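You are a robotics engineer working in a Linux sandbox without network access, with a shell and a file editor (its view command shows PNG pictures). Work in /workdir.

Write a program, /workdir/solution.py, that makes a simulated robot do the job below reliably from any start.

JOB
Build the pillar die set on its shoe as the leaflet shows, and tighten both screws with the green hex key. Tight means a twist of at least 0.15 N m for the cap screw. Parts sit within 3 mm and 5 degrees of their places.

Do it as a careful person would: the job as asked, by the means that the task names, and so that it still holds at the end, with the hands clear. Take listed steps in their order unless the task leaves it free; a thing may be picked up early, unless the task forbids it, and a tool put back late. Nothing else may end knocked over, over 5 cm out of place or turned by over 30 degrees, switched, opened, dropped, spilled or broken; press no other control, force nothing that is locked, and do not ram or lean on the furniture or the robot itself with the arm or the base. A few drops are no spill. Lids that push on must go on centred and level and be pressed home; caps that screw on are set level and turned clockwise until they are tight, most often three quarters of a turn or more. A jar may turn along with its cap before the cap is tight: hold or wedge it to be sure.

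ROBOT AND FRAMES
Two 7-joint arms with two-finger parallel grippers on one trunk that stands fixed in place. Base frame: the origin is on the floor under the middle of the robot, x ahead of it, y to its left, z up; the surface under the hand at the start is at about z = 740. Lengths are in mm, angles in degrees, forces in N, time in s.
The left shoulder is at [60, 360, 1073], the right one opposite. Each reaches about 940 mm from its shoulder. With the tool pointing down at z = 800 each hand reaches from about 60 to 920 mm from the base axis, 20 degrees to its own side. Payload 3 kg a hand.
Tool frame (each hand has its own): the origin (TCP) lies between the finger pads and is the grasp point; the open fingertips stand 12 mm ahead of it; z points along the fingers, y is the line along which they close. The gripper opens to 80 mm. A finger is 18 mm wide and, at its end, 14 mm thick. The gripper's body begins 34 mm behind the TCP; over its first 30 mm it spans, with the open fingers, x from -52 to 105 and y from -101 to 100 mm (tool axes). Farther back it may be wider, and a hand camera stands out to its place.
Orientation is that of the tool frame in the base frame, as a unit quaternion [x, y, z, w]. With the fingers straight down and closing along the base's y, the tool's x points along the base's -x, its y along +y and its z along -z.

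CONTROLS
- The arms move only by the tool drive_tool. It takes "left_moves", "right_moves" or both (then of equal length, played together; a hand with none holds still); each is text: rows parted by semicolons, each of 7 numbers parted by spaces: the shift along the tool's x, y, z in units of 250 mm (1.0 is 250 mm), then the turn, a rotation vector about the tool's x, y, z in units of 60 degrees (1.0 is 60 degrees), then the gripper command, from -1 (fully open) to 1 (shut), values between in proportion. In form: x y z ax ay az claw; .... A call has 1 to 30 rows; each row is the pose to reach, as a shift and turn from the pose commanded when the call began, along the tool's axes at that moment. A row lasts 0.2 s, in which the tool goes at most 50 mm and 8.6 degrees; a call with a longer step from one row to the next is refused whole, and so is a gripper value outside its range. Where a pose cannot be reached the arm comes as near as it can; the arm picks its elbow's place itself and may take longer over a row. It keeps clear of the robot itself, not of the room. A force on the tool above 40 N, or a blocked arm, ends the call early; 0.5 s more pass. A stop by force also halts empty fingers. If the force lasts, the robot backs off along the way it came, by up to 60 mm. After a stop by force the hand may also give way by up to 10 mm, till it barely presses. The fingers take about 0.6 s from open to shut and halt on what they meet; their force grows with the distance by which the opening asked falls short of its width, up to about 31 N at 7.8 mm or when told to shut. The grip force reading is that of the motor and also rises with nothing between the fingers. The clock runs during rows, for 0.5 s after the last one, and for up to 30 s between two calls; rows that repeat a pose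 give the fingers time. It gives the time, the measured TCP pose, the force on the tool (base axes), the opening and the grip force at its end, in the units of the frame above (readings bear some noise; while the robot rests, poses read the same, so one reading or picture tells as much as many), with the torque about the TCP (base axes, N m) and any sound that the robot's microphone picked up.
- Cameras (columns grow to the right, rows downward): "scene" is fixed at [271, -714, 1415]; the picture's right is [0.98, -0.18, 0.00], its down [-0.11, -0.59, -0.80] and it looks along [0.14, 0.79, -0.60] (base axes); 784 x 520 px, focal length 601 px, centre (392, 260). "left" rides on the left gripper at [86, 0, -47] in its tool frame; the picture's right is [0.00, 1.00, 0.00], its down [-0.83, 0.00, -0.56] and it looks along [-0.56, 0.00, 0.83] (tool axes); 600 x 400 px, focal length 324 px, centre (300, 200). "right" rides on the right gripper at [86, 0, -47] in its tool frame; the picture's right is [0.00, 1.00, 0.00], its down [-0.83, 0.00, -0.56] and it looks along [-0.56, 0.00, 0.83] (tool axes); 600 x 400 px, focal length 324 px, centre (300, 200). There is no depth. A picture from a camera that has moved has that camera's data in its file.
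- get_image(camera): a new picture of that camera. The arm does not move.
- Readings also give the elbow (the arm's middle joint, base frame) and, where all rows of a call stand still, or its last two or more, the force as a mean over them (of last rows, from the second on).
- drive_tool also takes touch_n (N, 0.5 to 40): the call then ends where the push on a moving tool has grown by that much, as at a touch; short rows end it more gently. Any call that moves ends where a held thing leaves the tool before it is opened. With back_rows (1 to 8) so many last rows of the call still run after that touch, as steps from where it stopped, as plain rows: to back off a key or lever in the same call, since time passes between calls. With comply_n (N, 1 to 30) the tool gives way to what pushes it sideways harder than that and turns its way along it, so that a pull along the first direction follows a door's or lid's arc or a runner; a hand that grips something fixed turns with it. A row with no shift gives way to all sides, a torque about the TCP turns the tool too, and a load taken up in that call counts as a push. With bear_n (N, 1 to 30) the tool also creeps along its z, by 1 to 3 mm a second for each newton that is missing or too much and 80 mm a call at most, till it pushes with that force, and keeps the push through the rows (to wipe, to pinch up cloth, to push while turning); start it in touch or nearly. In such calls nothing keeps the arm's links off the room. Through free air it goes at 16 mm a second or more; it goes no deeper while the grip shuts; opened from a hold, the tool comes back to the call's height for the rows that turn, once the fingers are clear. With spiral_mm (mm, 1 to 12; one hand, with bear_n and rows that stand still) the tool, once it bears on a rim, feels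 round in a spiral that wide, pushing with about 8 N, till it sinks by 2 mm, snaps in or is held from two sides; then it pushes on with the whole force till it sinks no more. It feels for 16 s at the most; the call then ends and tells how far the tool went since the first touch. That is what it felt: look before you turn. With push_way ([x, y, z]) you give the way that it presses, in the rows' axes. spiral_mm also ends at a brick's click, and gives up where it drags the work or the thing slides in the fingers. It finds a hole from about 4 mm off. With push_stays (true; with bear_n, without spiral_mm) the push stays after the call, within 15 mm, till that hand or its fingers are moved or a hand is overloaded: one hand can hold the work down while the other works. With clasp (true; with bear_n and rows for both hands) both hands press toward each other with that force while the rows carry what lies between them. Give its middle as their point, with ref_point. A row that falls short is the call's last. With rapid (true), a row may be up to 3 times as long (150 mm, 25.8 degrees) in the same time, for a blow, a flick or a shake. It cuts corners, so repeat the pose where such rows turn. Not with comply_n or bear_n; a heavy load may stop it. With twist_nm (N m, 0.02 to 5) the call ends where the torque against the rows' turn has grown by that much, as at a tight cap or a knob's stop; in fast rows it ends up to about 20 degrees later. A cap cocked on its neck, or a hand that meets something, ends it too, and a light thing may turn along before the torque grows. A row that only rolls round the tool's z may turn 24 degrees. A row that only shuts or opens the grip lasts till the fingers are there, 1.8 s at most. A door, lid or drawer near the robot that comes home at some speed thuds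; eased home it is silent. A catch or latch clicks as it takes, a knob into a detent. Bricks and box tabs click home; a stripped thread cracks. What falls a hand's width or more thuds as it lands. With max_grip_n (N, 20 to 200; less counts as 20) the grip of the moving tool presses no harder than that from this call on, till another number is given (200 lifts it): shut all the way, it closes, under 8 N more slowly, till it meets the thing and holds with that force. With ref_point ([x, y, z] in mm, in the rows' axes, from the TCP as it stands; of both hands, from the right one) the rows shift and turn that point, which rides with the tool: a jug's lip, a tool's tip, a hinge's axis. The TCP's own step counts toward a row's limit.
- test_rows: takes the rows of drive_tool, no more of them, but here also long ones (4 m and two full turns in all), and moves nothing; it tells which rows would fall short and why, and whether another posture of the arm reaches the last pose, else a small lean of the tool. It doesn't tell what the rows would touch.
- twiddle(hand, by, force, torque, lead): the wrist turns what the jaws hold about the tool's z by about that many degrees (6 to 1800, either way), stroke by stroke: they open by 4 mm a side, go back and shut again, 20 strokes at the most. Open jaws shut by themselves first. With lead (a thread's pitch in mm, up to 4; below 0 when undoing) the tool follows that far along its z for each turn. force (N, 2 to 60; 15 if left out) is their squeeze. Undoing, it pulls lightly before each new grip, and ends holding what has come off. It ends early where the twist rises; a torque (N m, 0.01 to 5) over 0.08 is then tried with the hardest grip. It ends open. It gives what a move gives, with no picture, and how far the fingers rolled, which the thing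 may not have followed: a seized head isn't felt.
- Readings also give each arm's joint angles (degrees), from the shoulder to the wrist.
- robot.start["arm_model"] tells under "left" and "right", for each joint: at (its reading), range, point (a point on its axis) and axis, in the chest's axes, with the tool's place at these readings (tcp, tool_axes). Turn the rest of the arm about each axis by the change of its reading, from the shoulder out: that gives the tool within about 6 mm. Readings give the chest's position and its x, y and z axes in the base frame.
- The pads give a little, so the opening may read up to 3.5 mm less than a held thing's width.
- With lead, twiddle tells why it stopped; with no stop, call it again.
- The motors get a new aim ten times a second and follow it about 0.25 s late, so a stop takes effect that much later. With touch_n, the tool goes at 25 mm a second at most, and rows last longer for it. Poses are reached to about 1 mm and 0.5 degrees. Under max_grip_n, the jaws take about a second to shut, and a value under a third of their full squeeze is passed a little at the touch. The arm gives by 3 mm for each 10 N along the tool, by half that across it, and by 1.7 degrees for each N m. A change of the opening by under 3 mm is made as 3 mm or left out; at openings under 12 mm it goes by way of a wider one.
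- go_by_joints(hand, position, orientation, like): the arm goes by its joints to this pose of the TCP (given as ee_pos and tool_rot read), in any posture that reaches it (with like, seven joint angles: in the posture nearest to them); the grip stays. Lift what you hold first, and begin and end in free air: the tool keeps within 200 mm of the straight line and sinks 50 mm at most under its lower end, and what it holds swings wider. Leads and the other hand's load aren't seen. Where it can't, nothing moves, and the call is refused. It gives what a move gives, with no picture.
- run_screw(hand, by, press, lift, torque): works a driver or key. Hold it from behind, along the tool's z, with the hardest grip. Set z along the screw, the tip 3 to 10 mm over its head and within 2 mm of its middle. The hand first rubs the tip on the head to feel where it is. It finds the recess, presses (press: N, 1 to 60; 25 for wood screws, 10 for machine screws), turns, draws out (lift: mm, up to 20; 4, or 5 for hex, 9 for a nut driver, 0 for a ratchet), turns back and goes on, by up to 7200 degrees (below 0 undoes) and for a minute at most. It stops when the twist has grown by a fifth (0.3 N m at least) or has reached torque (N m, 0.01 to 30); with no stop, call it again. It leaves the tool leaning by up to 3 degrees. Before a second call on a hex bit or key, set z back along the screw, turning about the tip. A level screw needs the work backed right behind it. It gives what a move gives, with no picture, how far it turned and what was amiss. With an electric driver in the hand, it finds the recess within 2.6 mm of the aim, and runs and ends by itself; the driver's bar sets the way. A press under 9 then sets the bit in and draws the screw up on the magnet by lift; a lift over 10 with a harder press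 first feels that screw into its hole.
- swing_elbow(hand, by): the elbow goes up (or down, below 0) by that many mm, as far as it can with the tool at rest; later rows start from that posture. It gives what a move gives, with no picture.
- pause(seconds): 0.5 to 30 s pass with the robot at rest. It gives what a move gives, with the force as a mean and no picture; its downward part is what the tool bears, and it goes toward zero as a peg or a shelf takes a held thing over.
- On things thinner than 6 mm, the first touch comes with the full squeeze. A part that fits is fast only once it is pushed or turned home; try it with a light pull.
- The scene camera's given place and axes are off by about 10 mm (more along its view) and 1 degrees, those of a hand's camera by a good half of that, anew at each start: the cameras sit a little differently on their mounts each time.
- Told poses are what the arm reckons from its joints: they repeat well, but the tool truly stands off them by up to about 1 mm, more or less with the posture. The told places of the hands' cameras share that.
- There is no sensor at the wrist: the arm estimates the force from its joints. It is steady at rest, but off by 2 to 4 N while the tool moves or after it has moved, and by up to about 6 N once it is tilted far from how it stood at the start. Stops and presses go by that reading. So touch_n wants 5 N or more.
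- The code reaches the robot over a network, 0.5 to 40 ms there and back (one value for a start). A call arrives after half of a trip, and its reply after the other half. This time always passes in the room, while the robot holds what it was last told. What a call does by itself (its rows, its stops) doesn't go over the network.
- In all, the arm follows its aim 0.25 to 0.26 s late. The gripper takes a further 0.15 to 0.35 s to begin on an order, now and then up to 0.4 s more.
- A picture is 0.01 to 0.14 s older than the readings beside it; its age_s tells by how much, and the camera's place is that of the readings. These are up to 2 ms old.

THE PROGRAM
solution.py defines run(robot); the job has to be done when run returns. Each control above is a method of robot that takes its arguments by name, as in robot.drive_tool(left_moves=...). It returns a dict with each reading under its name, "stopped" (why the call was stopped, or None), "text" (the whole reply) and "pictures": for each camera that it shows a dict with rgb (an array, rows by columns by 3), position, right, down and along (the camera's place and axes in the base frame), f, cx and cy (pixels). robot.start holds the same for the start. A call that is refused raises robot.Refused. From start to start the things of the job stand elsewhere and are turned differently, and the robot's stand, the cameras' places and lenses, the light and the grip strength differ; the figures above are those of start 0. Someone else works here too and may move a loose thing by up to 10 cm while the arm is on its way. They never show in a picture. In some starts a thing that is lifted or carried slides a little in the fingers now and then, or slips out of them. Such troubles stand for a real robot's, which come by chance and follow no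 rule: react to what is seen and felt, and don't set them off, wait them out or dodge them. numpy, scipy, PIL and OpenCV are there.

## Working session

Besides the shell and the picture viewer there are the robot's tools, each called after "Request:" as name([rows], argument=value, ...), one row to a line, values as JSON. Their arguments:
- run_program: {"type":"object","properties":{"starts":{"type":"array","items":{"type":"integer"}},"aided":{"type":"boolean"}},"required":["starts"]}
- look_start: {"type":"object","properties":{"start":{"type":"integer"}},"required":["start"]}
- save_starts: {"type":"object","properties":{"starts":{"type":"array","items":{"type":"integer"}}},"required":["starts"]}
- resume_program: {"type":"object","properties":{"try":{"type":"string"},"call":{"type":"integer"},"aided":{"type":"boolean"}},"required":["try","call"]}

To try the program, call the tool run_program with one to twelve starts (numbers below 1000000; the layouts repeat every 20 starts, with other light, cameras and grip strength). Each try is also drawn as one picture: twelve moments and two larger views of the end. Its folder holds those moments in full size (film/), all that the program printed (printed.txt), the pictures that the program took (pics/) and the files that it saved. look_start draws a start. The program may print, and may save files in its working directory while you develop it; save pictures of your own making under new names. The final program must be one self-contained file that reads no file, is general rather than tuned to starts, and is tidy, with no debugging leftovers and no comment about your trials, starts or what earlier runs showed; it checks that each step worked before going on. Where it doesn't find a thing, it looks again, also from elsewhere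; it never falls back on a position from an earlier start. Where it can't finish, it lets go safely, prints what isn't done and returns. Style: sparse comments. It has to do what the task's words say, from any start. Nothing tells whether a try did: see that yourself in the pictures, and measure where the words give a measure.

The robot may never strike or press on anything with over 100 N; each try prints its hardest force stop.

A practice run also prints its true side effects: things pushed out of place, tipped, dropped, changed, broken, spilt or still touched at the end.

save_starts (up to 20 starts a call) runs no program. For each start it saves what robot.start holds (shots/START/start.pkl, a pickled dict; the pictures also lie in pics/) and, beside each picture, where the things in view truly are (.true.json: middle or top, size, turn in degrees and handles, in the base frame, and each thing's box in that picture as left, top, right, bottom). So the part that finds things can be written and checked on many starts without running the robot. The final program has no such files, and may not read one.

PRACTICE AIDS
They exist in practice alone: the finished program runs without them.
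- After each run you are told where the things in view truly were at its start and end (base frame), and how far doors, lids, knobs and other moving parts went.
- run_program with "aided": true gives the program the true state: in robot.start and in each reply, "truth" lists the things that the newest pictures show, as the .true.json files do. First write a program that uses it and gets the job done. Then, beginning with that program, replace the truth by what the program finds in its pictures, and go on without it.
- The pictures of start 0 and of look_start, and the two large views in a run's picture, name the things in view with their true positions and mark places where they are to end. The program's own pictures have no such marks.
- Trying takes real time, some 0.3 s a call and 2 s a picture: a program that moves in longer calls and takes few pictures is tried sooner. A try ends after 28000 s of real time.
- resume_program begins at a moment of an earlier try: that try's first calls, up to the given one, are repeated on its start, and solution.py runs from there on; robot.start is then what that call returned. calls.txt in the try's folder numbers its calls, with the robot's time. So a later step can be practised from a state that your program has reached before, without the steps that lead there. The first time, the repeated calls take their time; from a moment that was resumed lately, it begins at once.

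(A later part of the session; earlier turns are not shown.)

```bash
cd /workdir/dev; cat src/40_cell.py src/42_board.py src/44_scene.py
```

```text
# ---------------------------------------------------------------- both arms in the room

class Trouble(Exception):
    """Something went wrong that another try may mend."""


class Lost(Exception):
    """The job can't go on."""


def raised(T, level):
    return shifted(T, max(level - T[2, 3], 0) * Z)


def between(a, b):
    return np.linspace(a, b, int(np.abs(a - b).max() / 2.5) + 2)


class Cell:
    """Moves the arms clear of each other and of what is on the table."""

    def __init__(self, robot):
        self.robot = robot
        self.arms = Arm(robot, 'left'), Arm(robot, 'right')
        self.relief = Relief([(Shape(block(2000, 2000, TABLE, 130), step=500), np.eye(4))])

    def other(self, arm):
        return self.arms[arm is self.arms[0]]

    def spacing(self, arm, joints):
        other = self.other(arm)
        theirs = other.balls(np.array([other.joints, *other.bound_for]))
        apart = np.linalg.norm(arm.balls(joints)[..., None, None, :] - theirs, axis=-1)
        return (apart - arm.linkage.ball_radius[:, None, None] - other.linkage.ball_radius).min((-1, -2, -3))

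    def links_clear(self, arm, joints):
        links = np.flatnonzero((arm.linkage.ball_link >= 4) & (arm.linkage.ball_link <= 6))
        return self.relief.headroom(arm.balls(joints)[..., links, :] - np.outer(arm.linkage.ball_radius[links], 0.8 * Z), 30) > 0

    def posture(self, arm, T, beside=False, moving=1.0):
        """The easiest joint angles for that pose and their cost; beside keeps off the other arm as it stands."""
        q = arm.postures(T)
        cost = arm.linkage.strain(q) + moving * np.abs(q - arm.joints).max(1, initial=0) / 150
        q, cost = q[np.argsort(cost)[:16]], np.sort(cost)[:16]
        if len(q):
            cost = np.where(self.links_clear(arm, q), cost, np.inf)
            if beside:
                cost = np.where(self.spacing(arm, q) > 20, cost, np.inf)
        return (q[cost.argmin()], cost.min()) if len(q) and cost.min() < 100 else (None, np.inf)

    def path_clear(self, arm, path):
        points = np.vstack([HAND_SKIN[::5]] + [apply(F, FINGER.corners) for F in finger_poses(arm.width)]
                           + ([apply(arm.load.in_hand, arm.load.kind.skin[::3])] if arm.load else []))
        tools = inv(arm.bench) @ arm.linkage.tool_poses(path)
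        points = points @ tools[:, :3, :3].transpose(0, 2, 1) + tools[:, None, :3, 3]
        return self.relief.headroom(points, 20).min() > 18 and self.links_clear(arm, path).all()

    def route(self, arm, goal, joints):
        for level in (-np.inf, *range(80, 440, 25)):
            start, end = raised(arm.tool, level), raised(goal, level)
            first, last = arm.follow(arm.joints, start), arm.follow(joints, end)
            if first is not None and last is not None and self.path_clear(arm, between(first, last)):
                whole = np.vstack([between(arm.joints, first), between(first, last), between(last, joints)])
                return start, end, last, self.spacing(arm, whole).min()

    def travel(self, arm, goal, joints=None, down=True):
        """Takes the tool through free air to above the goal, and down to it."""
        joints = self.posture(arm, goal)[0] if joints is None else joints
        route = self.route(arm, goal, joints) if joints is not None else None
        if route is None:
            raise Trouble(f'the {arm.side} arm has no way there')
        start, end, last, spacing = route
        note('travel', arm.side, goal[:3, 3], 'level', start[2, 3].round(), end[2, 3].round(), 'spacing', spacing.round(), joints.round())  # dev
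        if spacing < 10:
            self.park(self.other(arm))
        arm.parked = False
        stopped = gap(arm.tool, start)[0] > 2 and arm.move(start)
        for last_try in (False, True):
            try:
                stopped = stopped or arm.go(end, last)
                break
            except self.robot.Refused as refusal:
                note('refused', refusal)  # dev
                if last_try or self.other(arm).parked:
                    raise Trouble(f'the {arm.side} arm has no way there') from refusal
                self.park(self.other(arm))
        if stopped or down and gap(arm.tool, goal)[0] > 2 and arm.move(goal, 30):
            arm.shift(40 * Z)
            raise Trouble(f'the {arm.side} arm was stopped on its way')

    def park(self, arm):
        if not arm.parked:
            arm.parked = True
            self.travel(arm, inv(arm.bench) @ shifted(DOWN, [400, 560 * arm.sign, 1080]))
            arm.parked = True

    def withdraw(self):
        for arm in self.arms:
            with contextlib.suppress(Trouble):
                self.travel(arm, inv(arm.bench) @ arm.home)

    def vantages(self, arm, points, distances, earlier, things, pitches, partner):
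        """Poses from which the arm's camera sees the points, unlike the earlier views; the best first."""
        target, options = points.mean(0), []
        for distance, yaw, pitch in itertools.product(distances, range(-180, 180, 20), pitches):
            T = arm.aimed(target, distance, yaw, pitch)
            camera = T @ arm.lens
            if self.relief.headroom(apply(T, np.vstack([HAND_SKIN[::5], [[0, -54, 12], [0, 54, 12]]])), 20) < 20:
                continue
            joints, cost = self.posture(arm, T, beside=bool(partner))
            if joints is not None:
                hidden = np.zeros(len(points), bool)
                for shape, place in things:
                    hidden |= shape.hides(apply(inv(place), camera[:3, 3]), apply(inv(place), points))
                cost += 12 * hidden.mean() + 0.3 * (pitch < 0) + (distance - distances[0]) / 30
                cost += sum(4 * np.exp(-(angle(v.eye - target, camera[:3, 3] - target) / 28) ** 2)
                            + 2 * np.exp(-(gap(v.camera, camera)[1] / 55) ** 2) for v in earlier)
                if partner:
                    cost += 7 * np.exp(-(camera[:3, 2] @ partner.tool[:3, 1] / 0.55) ** 2)
                options.append((cost, T, joints))
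        return sorted(options, key=first)

    def look(self, arm, points, distances, earlier=(), things=(), pitches=(0, 16, 32), partner=None):
        """A list of one view of the points, or of none. A partner stays where it is, and is seen across its jaws."""
        for _, T, joints in self.vantages(arm, points, distances, earlier, things, pitches, partner)[:10]:
            route = self.route(arm, T, joints)
            if route is None or partner and route[3] < 10:
                continue
            try:
                self.travel(arm, T, joints)
            except Trouble:
                continue
            return [arm.view(self.other(arm).gripper())]
        return []
# ---------------------------------------------------------------- finding the board, calibrating the cameras

def board_in(view):
    """The board's pose in a view from high above, or None."""
    cell, n = 4, 150
    x, y = np.mgrid[-n:n + 1, -n:n + 1] * cell
    points = np.stack([x, y, 0 * x], -1) + view.on_level(view.centre, 0)
    rgb = np.log(view.sample(view.rgb, view.project(points)[0]) + 8)
    seen = view.shows(points.reshape(-1, 3)).reshape(x.shape)
    blue = rgb[..., 2] - rgb[..., 0]
    blue = np.clip(blue - np.mean(np.percentile(blue[seen], [15, 92])), -0.3, 0.3).astype(np.float32) * seen
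    guesses = []
    for yaw in range(-90, 90, 3):
        local = np.abs(apply(turn(Z, -yaw), np.stack([x, y, 0 * x], -1)[55:-55, 55:-55])[..., :2]) - BOARD_HALF
        inside, around = local.max(-1) < 0, np.abs(local.max(-1) - 20) < 20
        response = cv2.filter2D(blue, -1, (inside / inside.sum() - around / around.sum()).astype(np.float32))
        guesses.append((response.max(), yaw, points.reshape(-1, 3)[response.argmax()]))
    _, yaw, middle = max(guesses, key=lambda guess: guess[0])
    fits = [fit_landmark(view, shifted(turn(Z, yaw + flip), middle))[0] for flip in (0, 180)]
    best = max(fits, key=lambda T: support(LANDMARK, T, [view]))
    note('board', yaw, middle, best[:3, 3], [support(LANDMARK, T, [view]) for T in fits])  # dev
    if support(LANDMARK, best, [view]) > 0.4:
        return shifted(turn(Z, heading(best[:3, 0])), best[:3, 3] * [1, 1, 0])


def fit_landmark(view, T):
    fits = (fit(LANDMARK, slide(LANDMARK, T, view, 30), [view], stiffness(20, 3), reaches=(10, 8, 6, 5, 4, 3, 3, 2, 2)),
            fit(LANDMARK, T, [view], stiffness(20, 3), reaches=(3, 3, 2, 2, 2)))
    return max(fits, key=lambda found: support(LANDMARK, found[0], [view]))


def find_board(cell):
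    for arm, x, y in zip(itertools.cycle(cell.arms), (540, 540, 680, 680, 480, 480), (20, -80, 200, -250, 300, -350)):
        cell.park(cell.other(arm))
        for view in cell.look(arm, np.array([[x, y, 0.0]]), [520], pitches=(24, 32)):
            board = board_in(view)
            if board is not None:
                for each in cell.arms:
                    each.bench = each.bench @ board
                return view
    raise Lost('the board was not found')


def calibrate(arm, views):
    """Finds where the arm's camera truly sits and where the board lies, and corrects the views."""
    fits = [(v, *fit_landmark(v, np.eye(4))) for v in views]
    fits = [(v.told, inv(v.camera) @ T, H) for v, T, H in fits if support(LANDMARK, T, [v]) > 0.45]
    if len(fits) < 3:
        return False
    weights = [np.linalg.cholesky(np.linalg.inv(np.linalg.inv(H + 1e-9 * np.eye(6)) + np.linalg.inv(stiffness(0.3, 0.05)))).T
               for _, _, H in fits]

    def unpack(x):
        return arm.told_lens @ nudged(np.eye(4), x[:6]), nudged(arm.bench, x[6:])

    def misses(x):
        lens, bench = unpack(x)
        each = [W @ twist_between(np.eye(4), inv(bench) @ told @ lens @ seen) for (told, seen, _), W in zip(fits, weights)]
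        return np.r_[np.ravel(each), (bench[2, 3] - TABLE_HEIGHT + TABLE) / 0.4, np.degrees(bench[:2, 2]) / 0.3,
                     x[:3] / 8, np.degrees(x[3:6])]

    result = least_squares(misses, np.zeros(12), x_scale=np.repeat([1, 0.01, 1, 0.01], 3), loss='soft_l1', f_scale=2)
    arm.lens, arm.bench = unpack(result.x)
    note('calibrated', arm.side, len(fits), 'of', len(views), result.x[:6] * [1, 1, 1, 57.3, 57.3, 57.3], 'bench', arm.bench[:3, 3], Rotation.from_matrix(arm.bench[:3, :3]).as_rotvec(degrees=True), 'rms', np.sqrt(np.mean(result.fun ** 2)).round(2))  # dev
    for v in views:
        v.relocate()
    return True
# ---------------------------------------------------------------- what is known of the table

LEAFLET = Shape(block(6, 450, 0, 335), step=100)
RACKS = Shape(*BOARD.solids[1:], step=4)
RACK_SEATS = {DOWEL: [pose([RACK_X, y, 23.5]) for y in (143, 177)], PILLAR: [pose([RACK_X, y, 57]) for y in (217, 262)],
              KEY: [shifted(turn(Z, 90), [RACK_X, KEY_Y, 66])]}


def leaflet_in(search):
    """The leaflet's pose, by the white edge on which it stands."""
    x, y = np.mgrid[100:460:4, -520:521:4]
    total, count = search.mean('white', np.stack([x, y, 0 * x + TABLE], -1), search.views)
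    white, guesses = (total / (count + 0.3)).astype(np.float32), []
    u, v = np.mgrid[-160:161:4, -240:241:4]
    for yaw in range(-36, 37, 2):
        behind, along, _ = apply(turn(Z, -yaw), np.stack([u, v, 0 * u], -1)).transpose(2, 0, 1)
        edge = np.sign(behind) * (np.abs(behind) < 20) * (np.abs(along) < 210)
        response = cv2.filter2D(white, -1, (2 * edge / np.abs(edge).sum()).astype(np.float32), borderType=cv2.BORDER_CONSTANT) * (x > 140)
        guesses.append((response.max(), shifted(turn(Z, yaw), [x.flat[response.argmax()] - 6, y.flat[response.argmax()], TABLE])))
    contrast, foot = max(guesses, key=first)
    note('leaflet', contrast, foot[:3, 3], heading(foot[:3, 0]))  # dev
    return [(LEAFLET, foot @ turn(Y, 33))] if contrast > 0.25 else []


class Scene:
    """Keeps track of the parts, and looks for those whose place isn't known."""

    def __init__(self, cell):
        self.cell = cell
        self.shoe = pose([*SHOE_AT, 0])
        self.leaflet = []
        self.parts = [Part(kind) for kind in (KEY, PILLAR, PILLAR, DOWEL, DOWEL, TOP_PLATE, SPRING, SPRING, BRIDGE, BUSH, BUSH,
                                              SHANK_PLATE, DIE_PLATE, PUNCH, SCREW, SCREW, BUTTON)]

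    def assembly(self, without=None):
        return [(SHOE, self.shoe)] + [(p.kind.shape, p.pose) for p in self.parts if p.fitted and p is not without]

    def loose(self, without=None):
        return [(p.kind.shape, p.pose) for p in self.parts if p.pose is not None and not p.fitted and p is not without]

    def things(self, without=None):
        return [(RACKS, np.eye(4)), (NEST, np.eye(4))] + self.leaflet + self.assembly(without) + self.loose(without)

    def guides(self, step):
        return [p for p in self.parts if p.fitted and p.kind is step.guide and (not p.kind.round or p.pose[1, 3] * step.y >= 0)]

    def relief(self, without=None):
        return Relief([(BOARD, np.eye(4))] + self.things(without))

    def update(self):
        self.cell.relief = self.relief()

    def refit(self, views, newcomers=()):
        """Fits the assembly's parts and some new bodies (shape, pose, prior) to the views; gives the new bodies' poses."""
        fitted = [p for p in self.parts if p.fitted]
        free = [(p.kind.shape, p.pose, stiffness([0.5, 0.5, 0.6 if p.kind is SCREW else 0.1], 1 if p.kind.round else 0.5))
                for p in fitted]
        fixed = [(SHOE, self.shoe), (BOARD, np.eye(4))]
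        poses = adjust(views, [*newcomers, *free], fixed, [(NEST, np.eye(4))] + self.loose(), (4, 3, 2, 2, 2))
        note('   refit', [(p.kind.name[-6:], round(gap(p.pose, T)[0], 1), round(gap(p.pose, T)[1], 1)) for p, T in zip(fitted, poses[len(newcomers):]) if max(gap(p.pose, T)) > 0.7])  # dev
        sketch(views, [(b[0], T) for b, T in zip([*newcomers, *free], poses)] + fixed)  # dev
        for part, T in zip(fitted, poses[len(newcomers):]):
            part.pose = T
        return poses[:len(newcomers)]

    def forget(self, part):
        part.last, part.pose, part.fitted, part.sought = part.pose, None, False, False
        self.update()

    def search(self, views, part):
        return Search(views, self.things(part), self.relief(part))

    def survey(self, arm, calibrating=False):
        """Pictures of the arm's half of the table."""
        self.cell.park(self.cell.other(arm))
        views = []
        for pitch in (32, 0, 8, -8, 16) if calibrating else (16,):
            views += self.cell.look(arm, np.array([[-10.0, 0, 10]]), [290], views, pitches=(pitch,))
        if calibrating and not calibrate(arm, views):
            raise Trouble(f'the {arm.side} camera could not be calibrated')
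        outer = []
        for x, y in ((-100, 140), (70, 150), (60, 280), (-100, 280)):
            outer += self.cell.look(arm, np.array([[x, y * arm.sign, 10.0]]), [310], outer)
        if calibrating:
            calibrate(arm, views + outer)
            balance(arm, views + outer)
        return views + outer

    def set_up(self):
        overview = find_board(self.cell)
        views = self.survey(self.cell.arms[0], True) + self.survey(self.cell.arms[1], True)
        overview.relocate()
        self.leaflet = leaflet_in(Search(views + [overview], self.things(), None))
        self.shoe = fit(SHOE, self.shoe, views, stiffness([2, 2, 0.01], [0.01, 0.01, 1]), [(NEST, np.eye(4))], (3, 2, 2))[0]
        for part in self.parts:
            self.spot(part, views)
        self.update()

    def spot(self, part, views, middle=(0, 0), reach=(270, 420)):
        """Looks for a loose part in the views, first where it should be; tells whether it is there."""
        search = self.search(views, part)
        taken = [p.pose for p in self.parts if p is not part and p.pose is not None]
        for seat in RACK_SEATS.get(part.kind, ()):
            if all(gap(seat, T)[0] > 8 for T in taken) and (np.abs(seat[:2, 3] - middle) <= reach).all():
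                merit, T = search.seated(part.kind, seat)
                if merit > LIKELY:
                    note('racked', part.kind.name, round(merit, 2), T[:3, 3], angle(T[:3, 2], Z).round(1))  # dev
                    part.pose = T
                    return True
        merit, T = search.find(part.kind, middle, reach, [] if part.last is None else [part.last])
        note('spot', part.kind.name, round(merit, 2), None if T is None else (T[:3, 3], angle(T[:3, 2], Z).round(1)), [v.index for v in views])  # dev
        part.pose = T if merit > LIKELY else None
        return part.pose is not None

    def close_views(self, point, distance, count):
        arm = self.cell.arms[int(point[1] + self.cell.arms[0].bench[1, 3] < 0)]
        points, views = point + 12 * np.vstack([np.eye(3), -np.eye(3)[:2]]), []
        for _ in range(count):
            views += self.cell.look(arm, points, [distance], views, self.things())
        return views

    def hunt(self, part):
        """Looks for a lost part: near where it was, then all over, then round the table's rim."""
        views, near = [], np.zeros(2) if part.last is None else part.last[:2, 3]
        part.sought = True
        if part.last is not None:
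            views = self.close_views(np.r_[near, 10], 300, 3)
            self.review(views)
            self.spot(part, views, near, (180, 180))
        for arm in sorted(self.cell.arms, key=lambda arm: -arm.sign * near[1]):
            if part.pose is None:
                views += self.survey(arm)
                self.review(views)
                self.spot(part, views)
        for x, y in ((-120, 430), (100, 430), (-120, -430), (100, -430), (190, 0), (-170, 0), (0, 580), (0, -580)):
            if part.pose is None:
                self.spot(part, self.close_views(np.array([x, y, 0.0]), 330, 2), (x, y), (200, 200))
        self.update()

    def review(self, views, without=None):
        """Forgets the loose parts that the views should show and don't; tells whether there were any."""
        gone = [p for p in self.parts if p.pose is not None and not p.fitted and p is not without
                and Search(views, self.things(p), None).absent(p.kind, p.pose)]
        for part in gone:
            note('absent', part.kind.name, part.pose[:3, 3], [v.index for v in views])  # dev
            self.forget(part)
        return bool(gone)

    def loose_ones(self, kind):
        """The unfitted parts of a kind, after a look for all parts whose places aren't known."""
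        while lost := [p for p in self.parts if p.pose is None and not p.sought]:
            self.hunt(lost[0])
        spare = [p for p in self.parts if p.kind is kind and not p.fitted]
        if all(p.pose is None for p in spare):
            self.hunt(spare[0])
        if all(p.pose is None for p in spare):
            raise Lost(f'the {kind.name} was not found')
        return [p for p in spare if p.pose is not None]
```

```bash
cd /workdir/dev; cat src/46_plan.py src/48_steps.py src/52_screws.py
```

```text
# ---------------------------------------------------------------- choosing grips

ACROSS, ALONG, AXIAL = turn(Z, 90) @ DOWN, DOWN, turn(X, 90) @ DOWN

# Where the pads may take a part: the way they close, the middle between them, the width, a cost.
SITES = {
    DOWEL: [(ALONG, z * Z, 10, 0) for z in (17, 11, 0)],
    PILLAR: [(ALONG, z * Z, 16, 0) for z in (46, 34, 18, 0)],
    DIE_PLATE: [(ACROSS, y * Y, 52, abs(y) / 12) for y in (0, -16, 16)] + [(AXIAL, 18 * X, 12, 3)],
    BUTTON: [(ALONG, z * Z, 21.6, 0) for z in (6, 0)] + [(AXIAL, 0 * Z, 20, 3)],
    BRIDGE: [(ACROSS, [0, y, 5.6], 28, abs(y) / 20) for y in (0, -14, 14, -27, 27)] + [(ALONG, 5.6 * Z, 76, 1.5)]
            + [(AXIAL, y * Y, 18, 3) for y in (-27, 27)],
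    SPRING: [(ALONG, z * Z, 30, 0) for z in (19, 12, 0)] + [(AXIAL, 0 * Z, 50, 3)],
    BUSH: [(ALONG, z * Z, 23.6, 0) for z in (10, 4)] + [(ALONG, -12.5 * Z, 30.5, 1.5), (AXIAL, 0 * Z, 30, 3)],
    TOP_PLATE: [(ACROSS, y * Y, 52, abs(y) / 8) for y in (0, -16, 16)] + [(AXIAL, 18 * X, 14, 3)],
    PUNCH: [(ALONG, 18.2 * Z, 17.8, 0), (ALONG, 0 * Z, 11.6, 0.5), (ALONG, -8 * Z, 11.6, 1), (AXIAL, 0 * Z, 45, 3)],
    SHANK_PLATE: [(ACROSS, [0, y, -12], 30, abs(y) / 14) for y in (0, -20, 20)] + [(ALONG, -12 * Z, 76, 2.5)]
                 + [(way, 9 * Z, 20, 1.5) for way in (ACROSS, ALONG)],
    SCREW: [(ALONG, 10 * Z, 12.9, 0), (ALONG, -6 * Z, 7.2, 2), (AXIAL, 0 * Z, 28, 3)],
    KEY: [(ACROSS, 42.4 * Z, 16, 0), (ALONG, 42.4 * Z, 71, 1), (ALONG, 8 * Z, 6.4, 2)],
}
OFFSETS = (0, 2), (0, 6.5), (0, 9), (0, 12.5), (-5, 5), (5, 5), (-6, 8), (6, 8)
PAD = np.array([(x, 0, z) for x in np.arange(-8.5, 9) for z in np.arange(-7.5, 12)])
FINGERTIPS = FINGER_SKIN[FINGER_SKIN[:, 2] > -35]


@dataclass
class Grip:
    """The tool's pose in the part's frame. The jaws may come down aside of it and push the part over as they close."""
    tool: np.ndarray
    width: float
    cost: float
    aside: float = 0


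@dataclass
class Reach:
    """A way for an arm to stand at a part: the tool's pose, the part's, the joints, and how far the jaws may open."""
    cost: float
    tool: np.ndarray = None
    part: np.ndarray = None
    joints: np.ndarray = None
    opening: float = 0


@dataclass
class Plan:
    cost: float
    arm: Arm = None
    grip: Grip = None
    pick: Reach = None
    place: Reach = None


def fingers_at(width):
    return np.vstack([apply(F, FINGERTIPS) for F in finger_poses(width)])


def spread(poses, points):
    return points @ poses[:, :3, :3].transpose(0, 2, 1) + poses[:, None, :3, 3]


@functools.cache
def grips(kind):
    found = []
    for way, point, width, cost in SITES[kind]:
        for roll, (x, z) in itertools.product(range(-180, 180, 6), OFFSETS):
            T = shifted(way, point) @ turn(Y, roll) @ pose([-x, 0, -z])
            distances = np.max([kind.shape.distance(apply(T, PAD + side * width / 2 * Y)) for side in (-1, 1)], axis=0)
            touch = PAD[distances < max(distances.min(), 0) + 0.12]
            span = np.linalg.norm(np.ptp(touch, axis=0)) if distances.min() < 0.8 else 0
            if (span > 5.5 and kind.shape.distance(apply(T, fingers_at(width))).min() > -0.6
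                    and kind.shape.distance(apply(T, HAND_SKIN[HAND_SKIN[:, 2] > -115])).min() > 4):
                lever = np.linalg.norm(apply(T, touch.mean(0)) - kind.weight_at)
                depth = np.minimum(9 - np.abs(touch[:, 0]), 12 - touch[:, 2]).max()
                found.append(Grip(T, width, cost + 14 / span + 4 / depth - 0.5 + abs(touch[:, 0].mean()) / 8 + 0.2 * lever / span))
    return found + [Grip(g.tool, g.width, g.cost + 2, aside) for g in found for aside in (-7, 7) if not kind.round and g.width < 56]


def pinches(kind, place):
    """Grips on any two opposite sides of a part as it lies; they serve to get it out of a tight place."""
    points, found = apply(place, skin(kind.shape, max(kind.shape.radius / 14, 1.2))), []
    low, high = points[:, 2].min(), points[:, 2].max()
    for yaw, tilt in itertools.product(range(0, 180, 10), (0, -12, 12, -26, 26)):
        R = turn(Z, yaw) @ turn(Y, tilt) @ DOWN
        for x, tips in itertools.product(np.linspace(-1, 1, 19) * (kind.shape.radius + 2), np.arange(high - 4, max(low, high - 20), -1.5)):
            T = shifted(R, np.r_[place[:2, 3] + x * unit(R[:2, 0]), tips + 12 * -R[2, 2] + 9 * abs(R[2, 0])])
            local = apply(inv(T), points)
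            outside = np.maximum(np.abs(local[:, 0]) - 9, local[:, 2] - 12)
            held = local[outside < -1]
            width = np.ptp(held[:, 1]) if len(held) > 20 else 0
            if 5 < width < 72 and np.ptp(local[outside < 1, 1]) < width + 1.2:
                a, b = held[held[:, 1] < held[:, 1].min() + 0.6], held[held[:, 1] > held[:, 1].max() - 0.6]
                skew = np.maximum(np.maximum(a.min(0) - b.max(0), b.min(0) - a.max(0)), 0)[::2].max() / width
                middle = (a.mean(0) + b.mean(0)) / 2
                lever = np.linalg.norm(apply(T, middle)[:2] - apply(place, kind.weight_at)[:2])
                cost = 2 + 10 * skew + lever / 8 + 6 / max(12 - middle[2], 1) + 4 / max(9 - abs(middle[0]), 1)
                found += [Grip(inv(place) @ T @ pose(middle * Y) @ turn(Z, flip), width, cost) for flip in (0, 180) if skew < 0.25]
    return found


def tilt_cost(tools):
    tilt, slant = np.degrees(np.arccos(np.clip(-tools[..., 2, 2], -1, 1))), np.degrees(np.arcsin(np.abs(tools[..., 2, 1]).clip(0, 1)))
    return np.where((tilt < 62) & (slant < 32), (tilt / 36) ** 2 + (slant / 20) ** 2, np.inf)


def crowding(relief, tools, width, aside):
    """For each tool pose, a cost for how little room the gripper has there, and the jaws' opening."""
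    cost, openings, left = np.full(len(tools), np.inf), np.zeros(len(tools)), np.arange(len(tools))
    for penalty, play, margin in ((3.5, 2.5, 1), (1.2, 4, 2), (0, 7, 4)):
        opening = min(width + 2 * (play + abs(aside)), 80)
        for points, beside, above in ((fingers_at(opening), margin, 1.2), (HAND_SKIN, margin + 5, margin + 2), (fingers_at(width), 1, 1.2)):
            left = left[relief.headroom(spread(tools[left], points), beside) > above]
        cost[left], openings[left] = penalty, opening
    return cost, openings


def reaches(cell, arms, relief, places, extra, grip, weight, bound, aside=0):
    """For each arm the cheapest way to hold the grip with the part at one of the places."""
    tools = places @ grip.tool @ pose(aside * Y)
    cost = extra + weight * tilt_cost(tools)
    some = np.flatnonzero(cost < bound)
    penalty, openings = crowding(relief, tools[some], grip.width, aside)
    cost, best = cost[some] + penalty, {arm: Reach(bound) for arm in arms}
    for k, arm in itertools.product(np.argsort(cost)[:40], arms):
        if cost[k] + 0.3 < best[arm].cost:
            joints, strain = cell.posture(arm, tools[some[k]], moving=0.3)
            if cost[k] + strain < best[arm].cost and arm.follow(joints, raised(tools[some[k]], 200)) is not None:
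                best[arm] = Reach(cost[k] + strain, tools[some[k]], places[some[k]], joints, openings[k])
    return best


def plan_move(cell, relief, starts, choice, places, extra, bound, weight=1.3):
    """The cheapest grip that takes a part from one of the starts to one of the places, each of which has an extra cost."""
    floors = [(g.cost + tilt_cost(starts @ g.tool).min(), (extra + weight * tilt_cost(places @ g.tool)).min(), g) for g in choice]
    best = Plan(bound)
    for to_pick, to_place, grip in sorted(floors, key=lambda floor: floor[0] + floor[1]):
        if to_pick + to_place + 0.8 > best.cost:
            break
        picks = reaches(cell, cell.arms, relief, starts, grip.cost, grip, 1, best.cost - to_place - 0.4, grip.aside)
        arms = [arm for arm in cell.arms if picks[arm].tool is not None]
        if arms:
            for arm, place in reaches(cell, arms, relief, places, extra, grip, weight, best.cost - min(picks[a].cost for a in arms)).items():
                if place.tool is not None and picks[arm].cost + place.cost < best.cost:
                    best = Plan(picks[arm].cost + place.cost, arm, grip, picks[arm], place)
    return best if best.arm else None


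def free_spots(relief, near, count=5):
    """Level places on the board with the most room round them."""
    flat = (relief.height == 0).astype(np.uint8)
    room = cv2.distanceTransform((relief.height <= 0).astype(np.uint8), cv2.DIST_L2, 5)
    x, y = np.mgrid[:flat.shape[0], :flat.shape[1]] + relief.ORIGIN[:, None, None]
    worth = (np.minimum(room, 70) - np.hypot(x - near[0], y - near[1]) / 25) * (cv2.distanceTransform(flat, cv2.DIST_L2, 5) > 42)
    spots = []
    while len(spots) < count and worth.max() > 0:
        spots.append(np.array([x.flat[worth.argmax()], y.flat[worth.argmax()], 0.0]))
        worth[np.hypot(x - spots[-1][0], y - spots[-1][1]) < 35] = 0
    return spots


def grounded(kind, T):
    return pose(-Z * (kind.shape.corners @ T[2, :3]).min(), T[:3, :3])


def leaning(kind, rest):
    """Turns in which the part may be let go so that it comes to that rest, with their costs."""
    corners = apply(rest, kind.shape.corners)
    foot = corners[corners[:, 2] < corners[:, 2].min() + 0.3] - apply(rest, kind.weight_at)
    sides = (Y, foot[:, 0].max()), (-Y, -foot[:, 0].min()), (X, -foot[:, 1].min()), (-X, foot[:, 1].max())
    return [(rest, 0)] + [(turn(axis, lean) @ rest, lean / 8) for axis, side in sides for lean in (6, 12, 18)
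                          if lean <= 0.45 * np.degrees(np.arctan2(side, -foot[0, 2]))]
# ---------------------------------------------------------------- the leaflet's steps

@dataclass(eq=False)
class Step:
    """A part goes into or over its guide. Entry and seat are heights of its centre; it may be let go up to drop above the seat."""
    kind: Kind
    guide: Kind
    y: float
    entry: float
    seat: float
    drop: float
    part: Part = None
    tight: bool = False

    def __str__(self):
        return self.kind.name + (' on the left' if self.y > 0 else ' on the right' if self.y < 0 else '')


def leaflet_steps():
    rows = ((DOWEL, None, DOWEL_Y, 44.5, 30.5, 6), (DIE_PLATE, DOWEL, 0, 59, 28, 6), (BUTTON, DIE_PLATE, 0, 44, 32, 6),
            (BRIDGE, DOWEL, 0, 62, 43, 6), (PILLAR, None, PILLAR_Y, 78, 59, 6), (SPRING, PILLAR, PILLAR_Y, 140, 47, 40),
            (BUSH, PILLAR, PILLAR_Y, 130, 87, 24), (TOP_PLATE, PILLAR, 0, 122, 85, 6), (PUNCH, TOP_PLATE, 0, 114.5, 78.5, 22),
            (SHANK_PLATE, TOP_PLATE, 0, 119.5, 111, 3), (SCREW, SHANK_PLATE, DOWEL_Y, 120, 105, 6))
    return [Step(kind, guide, side, *heights) for kind, guide, y, *heights in rows for side in sorted({y, -y}, reverse=True)]


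def at_height(T, z):
    return shifted(T, T[:3, 2] * (z - T[2, 3]) / T[2, 2])


def way_in(scene, step, z):
    """The part's pose, by its guides as they were measured, when its centre is at that height."""
    if step.kind is KEY:
        return at_height(RACK_SEATS[KEY][0], z)
    guides = [p.pose for p in scene.guides(step)] or [scene.shoe]
    if step.guide is None or not step.guide.round:
        along = guides[0][:3, 1] * np.sign(guides[0][1, 1])
        return at_height(pose(guides[0][:3, 3] + step.y * along, swing(Y, along * [1, 1, 0])[:3, :3]), z)
    if len(guides) == 1:
        return at_height(pose(guides[0][:3, 3], swing(Z, guides[0][:3, 2])[:3, :3]), z)
    a, b = sorted((at_height(T, z + step.kind.bottom)[:3, 3] for T in guides), key=lambda p: p[1])
    return at_height(shifted(swing(Y, b - a), (a + b) / 2), z)


def plan_fitting(scene, step, relief, starts, bound):
    drops = np.linspace(0, step.drop, int(step.drop / 4) + 2)
    turns = [S for S in step.kind.symmetries() if S[2, 2] > 0]
    places = np.array([way_in(scene, step, step.seat + drop) @ S for drop in drops for S in turns])
    extra = np.repeat(drops * (0.05 + 0.9 / step.drop), len(turns))
    return plan_move(scene.cell, relief, alike(step.kind, starts), grips(step.kind), places, extra, bound)


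def alike(kind, poses):
    return (np.reshape(poses, (-1, 1, 4, 4)) @ kind.symmetries()).reshape(-1, 4, 4)


def onward_costs(scene, step, relief, places, worst=15):
    """What it would cost to fit the part from each of the places; inf where it has no room."""
    room = relief.headroom(spread(places, step.kind.skin), 8) > -0.5
    costs = np.where(room, worst, np.inf)
    plan = room.any() and plan_fitting(scene, step, relief, places[room][::5], worst)
    for k in np.flatnonzero(room) if plan else ():
        pick = reaches(scene.cell, [plan.arm], relief, alike(step.kind, places[k]), plan.grip.cost, plan.grip, 1, worst - plan.place.cost)
        costs[k] = pick[plan.arm].cost + plan.place.cost
    return costs


def plan_setting_down(scene, step, part, bound):
    """A move to a free place on the board from which the part is easier to fit. Its cost includes the fitting."""
    relief, kind, places, extra = scene.relief(part), part.kind, [], []
    frames = np.array([shifted(turn(Z, yaw), spot) for spot in free_spots(relief, part.pose[:3, 3]) for yaw in range(0, 360, 30)])
    start, present = max(itertools.product(alike(kind, part.pose), kind.rests), key=lambda pair: pair[0][2, :3] @ pair[1][2, :3])
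    for rest in kind.rests if len(frames) else ():
        if rest is present or kind.steady(rest):
            onward = onward_costs(scene, step, relief, frames @ grounded(kind, rest))
            as_it_lies = [(rest @ swing(start[2, :3], rest[2, :3]), 2.5)] if rest is present else []
            for T, cost in leaning(kind, rest) + as_it_lies:
                places.append(frames @ grounded(kind, T))
                extra.append(onward + cost + np.arange(len(frames)) / 100)
    if places:
        places, extra = np.concatenate(places), np.concatenate(extra)
        return (plan_move(scene.cell, relief, alike(kind, start), grips(kind), places, extra, bound, 1)
                or bound > 25 and plan_move(scene.cell, relief, start[None], pinches(kind, start), places, extra, bound, 1) or None)


def plan_getting_rid(scene, arm):
    """Where the arm can put down what it holds: at rest if the grip allows, else as it is held."""
    part, relief = arm.load, scene.cell.relief
    frames = np.array([shifted(turn(Z, yaw), spot) for spot in free_spots(relief, arm.tool[:3, 3]) for yaw in range(0, 360, 30)])
    turns = [(rest @ S, 0) for rest in part.kind.rests if part.kind.steady(rest) for S in part.kind.symmetries(30)]
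    turns.append((arm.tool @ part.in_hand, 8))
    places = np.concatenate([frames @ shifted(grounded(part.kind, T), 2 * Z) for T, _ in turns]) if len(frames) else np.zeros((0, 4, 4))
    grip, extra = Grip(inv(part.in_hand), arm.width, 0), np.repeat([cost for _, cost in turns], len(frames))
    place = reaches(scene.cell, [arm], relief, places, extra, grip, 1, 30)[arm]
    return None if place.tool is None else Plan(place.cost, arm, grip, None, place)


def plan_step(scene, step, parts):
    """Which of the parts to take and how, and whether that move fits it or only sets it down."""
    best, bound = None, 14
    for part in parts:
        plan = plan_fitting(scene, step, scene.relief(part), part.pose, bound)
        if plan:
            best, bound = (part, plan, True), plan.cost
    bound = bound - 1.5 if best else 32
    for part in parts if bound > 6 else ():
        plan = plan_setting_down(scene, step, part, bound)
        if plan:
            best, bound = (part, plan, False), plan.cost
    return best
# ---------------------------------------------------------------- the screws

PITCH, SOCKET_PLAY, WRIST_FROM, WRIST_TO = 1.25, 6, -201, 107
KEY_GRIP = Grip(shifted(ACROSS, 42 * Z), 15.5, 0)


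class Screwdriver:
    """Works the hex key: stroke by stroke, lifting it out of the screw's head to turn the wrist back."""

    def __init__(self, fitter):
        self.fitter, self.cell, self.scene = fitter, fitter.cell, fitter.scene
        self.key, self.holder = self.scene.parts[0], Step(KEY, None, 0, 85, 66, 3)
        self.plan = self.arm = self.bias = None

    @property
    def tip(self):
        return apply(self.key.in_hand, KEY.bottom * Z)

    def put_back(self):
        """Stands the key in its holder, from the hand or from wherever it has got to."""
        if self.arm and self.arm.load:
            try:
                self.fitter.insert(self.holder, self.key, self.plan)
            except Trouble as trouble:
                note('TROUBLE', trouble)  # dev
                self.fitter.recover()
        self.key.fitted = False
        self.scene.loose_ones(KEY)
        if max(misfit(KEY, self.key.pose, RACK_SEATS[KEY][0])[0], angle(self.key.pose[:3, 2], Z)) > 6:
            self.fitter.build(self.holder)
            self.key.fitted = False

    def take(self, wary):
        places = np.array([shifted(turn(Z, yaw), [*SHOE_AT, 180]) for yaw in range(0, 360, 30)])
        plan = plan_move(self.cell, self.scene.relief(self.key), alike(KEY, self.key.pose), [KEY_GRIP], places, np.zeros(len(places)), 20)
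        if plan is None:
            raise Lost('there is no room to take the hex key')
        note('PLAN key', show(plan))  # dev
        self.arm, self.plan, self.bias = plan.arm, Plan(0, plan.arm, KEY_GRIP, place=plan.pick), None
        self.fitter.take(self.key, plan, wary)

    def above(self, screw, height, yaw):
        T = turn(Z, yaw) @ DOWN
        return shifted(T, apply(screw.pose, SCREW.top * Z) + height * Z - apply(T, self.tip))

    def seen_in(self, view):
        """The key's pose relative to the camera of the hand that holds it."""
        prior = stiffness([2.5, 0.8, 2.5], [1, 4, 1], self.arm.tool)
        T = fit(KEY.shape, self.arm.tool @ self.key.in_hand, [view], prior, reaches=(8, 6, 4, 3, 2, 2))[0]
        note('   key', round(support(KEY.shape, T, [view]), 2), apply(inv(self.arm.tool) @ T, KEY.bottom * Z), view.index)  # dev
        if support(KEY.shape, T, [view]) < 0.38 or angle(T[:3, 2], -self.arm.tool[:3, 2]) > 4:
            raise Trouble('the hex key has slid in the fingers')
        return inv(view.camera) @ T

    def arrive(self, screw):
        """Comes over the screw with the wrist half wound. With a fresh grip, the other hand helps to measure the key."""
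        arm, cell = self.arm, self.cell
        options = [(*cell.posture(arm, self.above(screw, 30, yaw), moving=0.2), yaw) for yaw in range(-180, 180, 15)]
        joints, _, yaw = min(options, key=lambda o: o[1] if o[0] is None else o[1] + ((o[0][6] + 60) / 25) ** 2)
        cell.travel(arm, self.above(screw, 30, yaw), joints)
        self.fitter.check_held(arm)
        if self.bias is None:
            own = arm.view()
            alone = self.seen_in(own)
            self.fitter.gauge(arm, [own] + self.fitter.watch(arm, apply(screw.pose, np.outer([10, 14, 45, 55, 70], Z)), [own]))
            self.bias = inv(own.camera @ alone) @ arm.tool @ self.key.in_hand
            note('   bias', self.bias[:3, 3], apply(self.bias, KEY.bottom * Z) - KEY.bottom * Z)  # dev
            cell.park(cell.other(arm))

    def wind_back(self, engaged):
        """Turns the wrist back by whole sixths of a turn, with a view before and after. Gives how far the arm misjudges the tip's place."""
        arm, key = self.arm, self.key
        before = arm.view([(KEY.shape, arm.tool @ key.in_hand)])
        play = SOCKET_PLAY * engaged
        arm.roll(-max((arm.joints[6] - WRIST_FROM - play + 3) // 60, 0) * 60 - play, 23, self.tip)
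        after = arm.view()
        self.fitter.check_held(arm)
        key.in_hand = arm.lens @ self.seen_in(after) @ self.bias
        after.screens.append((KEY.shape, arm.tool @ key.in_hand))
        self.scene.refit([before, after])
        return apply(after.camera @ inv(arm.lens), self.tip) - apply(arm.tool, self.tip)

    def depth(self, screw):
        return apply(screw.pose, SCREW.top * Z)[2] - apply(self.arm.tool, self.tip)[2]

    def enter(self, screw, error, feel):
        """Tries the tip in the screw's head, turned a little further each time; tells whether it went in."""
        arm, yaw = self.arm, heading(-self.arm.tool[:3, 0])
        for twist in (0, 20, 40):
            if twist:
                arm.shift(3 * Z, 3)
            arm.move(shifted(self.above(screw, 2.5, yaw - twist), -error), 10)
            arm.move(shifted(self.above(screw, -4, yaw - twist), -error), 1.2, touch_n=7)
            self.say('down %d' % twist, screw)  # dev
            if self.depth(screw) < 1.8 and feel and twist == 40:
                arm.feel_for_hole(8, 2)
                self.say('felt', screw)  # dev
            if self.depth(screw) >= 1.8:
                return True
        return False

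    def stroke(self, screw, proud, to_the_end):
        """Turns as far as the wrist goes, slowly where the head nears the plate; tells whether the screw came tight."""
        arm, start = self.arm, self.arm.joints[6]
        free = np.clip((proud - 0.8) * 360 / PITCH, 0, WRIST_TO - start)
        stopped = free > 30 and arm.roll(free, 23, self.tip, bear_n=6, twist_nm=0.5)
        self.say('fast', screw)  # dev
        if to_the_end and not stopped and WRIST_TO - arm.joints[6] > 30:
            stopped = arm.roll(min(WRIST_TO - arm.joints[6], 246), 8.4, self.tip, bear_n=7, twist_nm=0.35)
            self.say('slow', screw)  # dev
        screw.pose = shifted(screw.pose, -Z * PITCH * (arm.joints[6] - start) / 360)
        if not stopped:
            return False
        arm.roll(-6, 3, self.tip)
        stopped = arm.roll(min(30, WRIST_TO + 6 - arm.joints[6]), 2, self.tip, bear_n=7, twist_nm=0.35)
        self.say('proof', screw)  # dev
        arm.roll(-4, 2, self.tip)
        return bool(stopped) and self.depth(screw) > 1.8

    def say(self, what, screw):  # dev
        arm = self.arm  # dev
        note('   S', what, 'tip', apply(arm.tool, self.tip), 'depth', round(self.depth(screw), 2), 'F', arm.force, 'M', arm.torque, 'yaw', round(heading(arm.tool[:3, 0]), 1), 'q7', arm.joints[6], 'w', arm.width, [l for l in arm.said.splitlines() if not l.startswith(('left', 'right', 'chest', 't:'))])  # dev

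    def proud(self, step):
        plate, = self.scene.guides(step)
        return step.part.pose[2, 3] - plate.pose[2, 3] + 11.8

    def drive(self, step, leave):
        """Runs the screw in until it stands leave mm proud; with 0, until it is tight."""
        screw, misses, entered, held_fast = step.part, 0, False, False
        if step.tight or leave and self.proud(step) < leave:
            return
        self.arrive(screw)
        for _ in range(14):
            error = self.wind_back(entered)
            note('SCREW', step, screw.pose[:3, 3], 'proud', round(self.proud(step), 2), 'error', error, [(p.pose[:3, 3], round(heading(p.pose[:3, 0]), 1)) for p in self.scene.parts if p.kind in (TOP_PLATE, SHANK_PLATE)])  # dev
            step.tight = held_fast and self.proud(step) < 1
            if step.tight or leave and self.proud(step) < leave:
                return
            entered = self.enter(screw, error, misses)
            held_fast = entered and self.stroke(screw, self.proud(step), not leave)
            self.arm.shift(7 * Z, 3)
            self.arm.shift(27 * Z, 27)
            misses = 0 if entered else misses + 1
            if misses > 1:
                break
        raise Trouble(f'the {step} does not tighten')

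    def tighten(self, one, other):
        """Starts one screw so that the plate can't swing, then tightens the other, then the first."""
        for attempt in range(7):
            try:
                self.put_back()
                self.take(attempt < 2)
                for step, leave in ((one, 3.3), (other, 0), (one, 0)):
                    self.drive(step, leave)
                break
            except Trouble as trouble:
                note('TROUBLE', trouble)  # dev
                self.arm.shift(30 * Z, 10)
        self.put_back()
```

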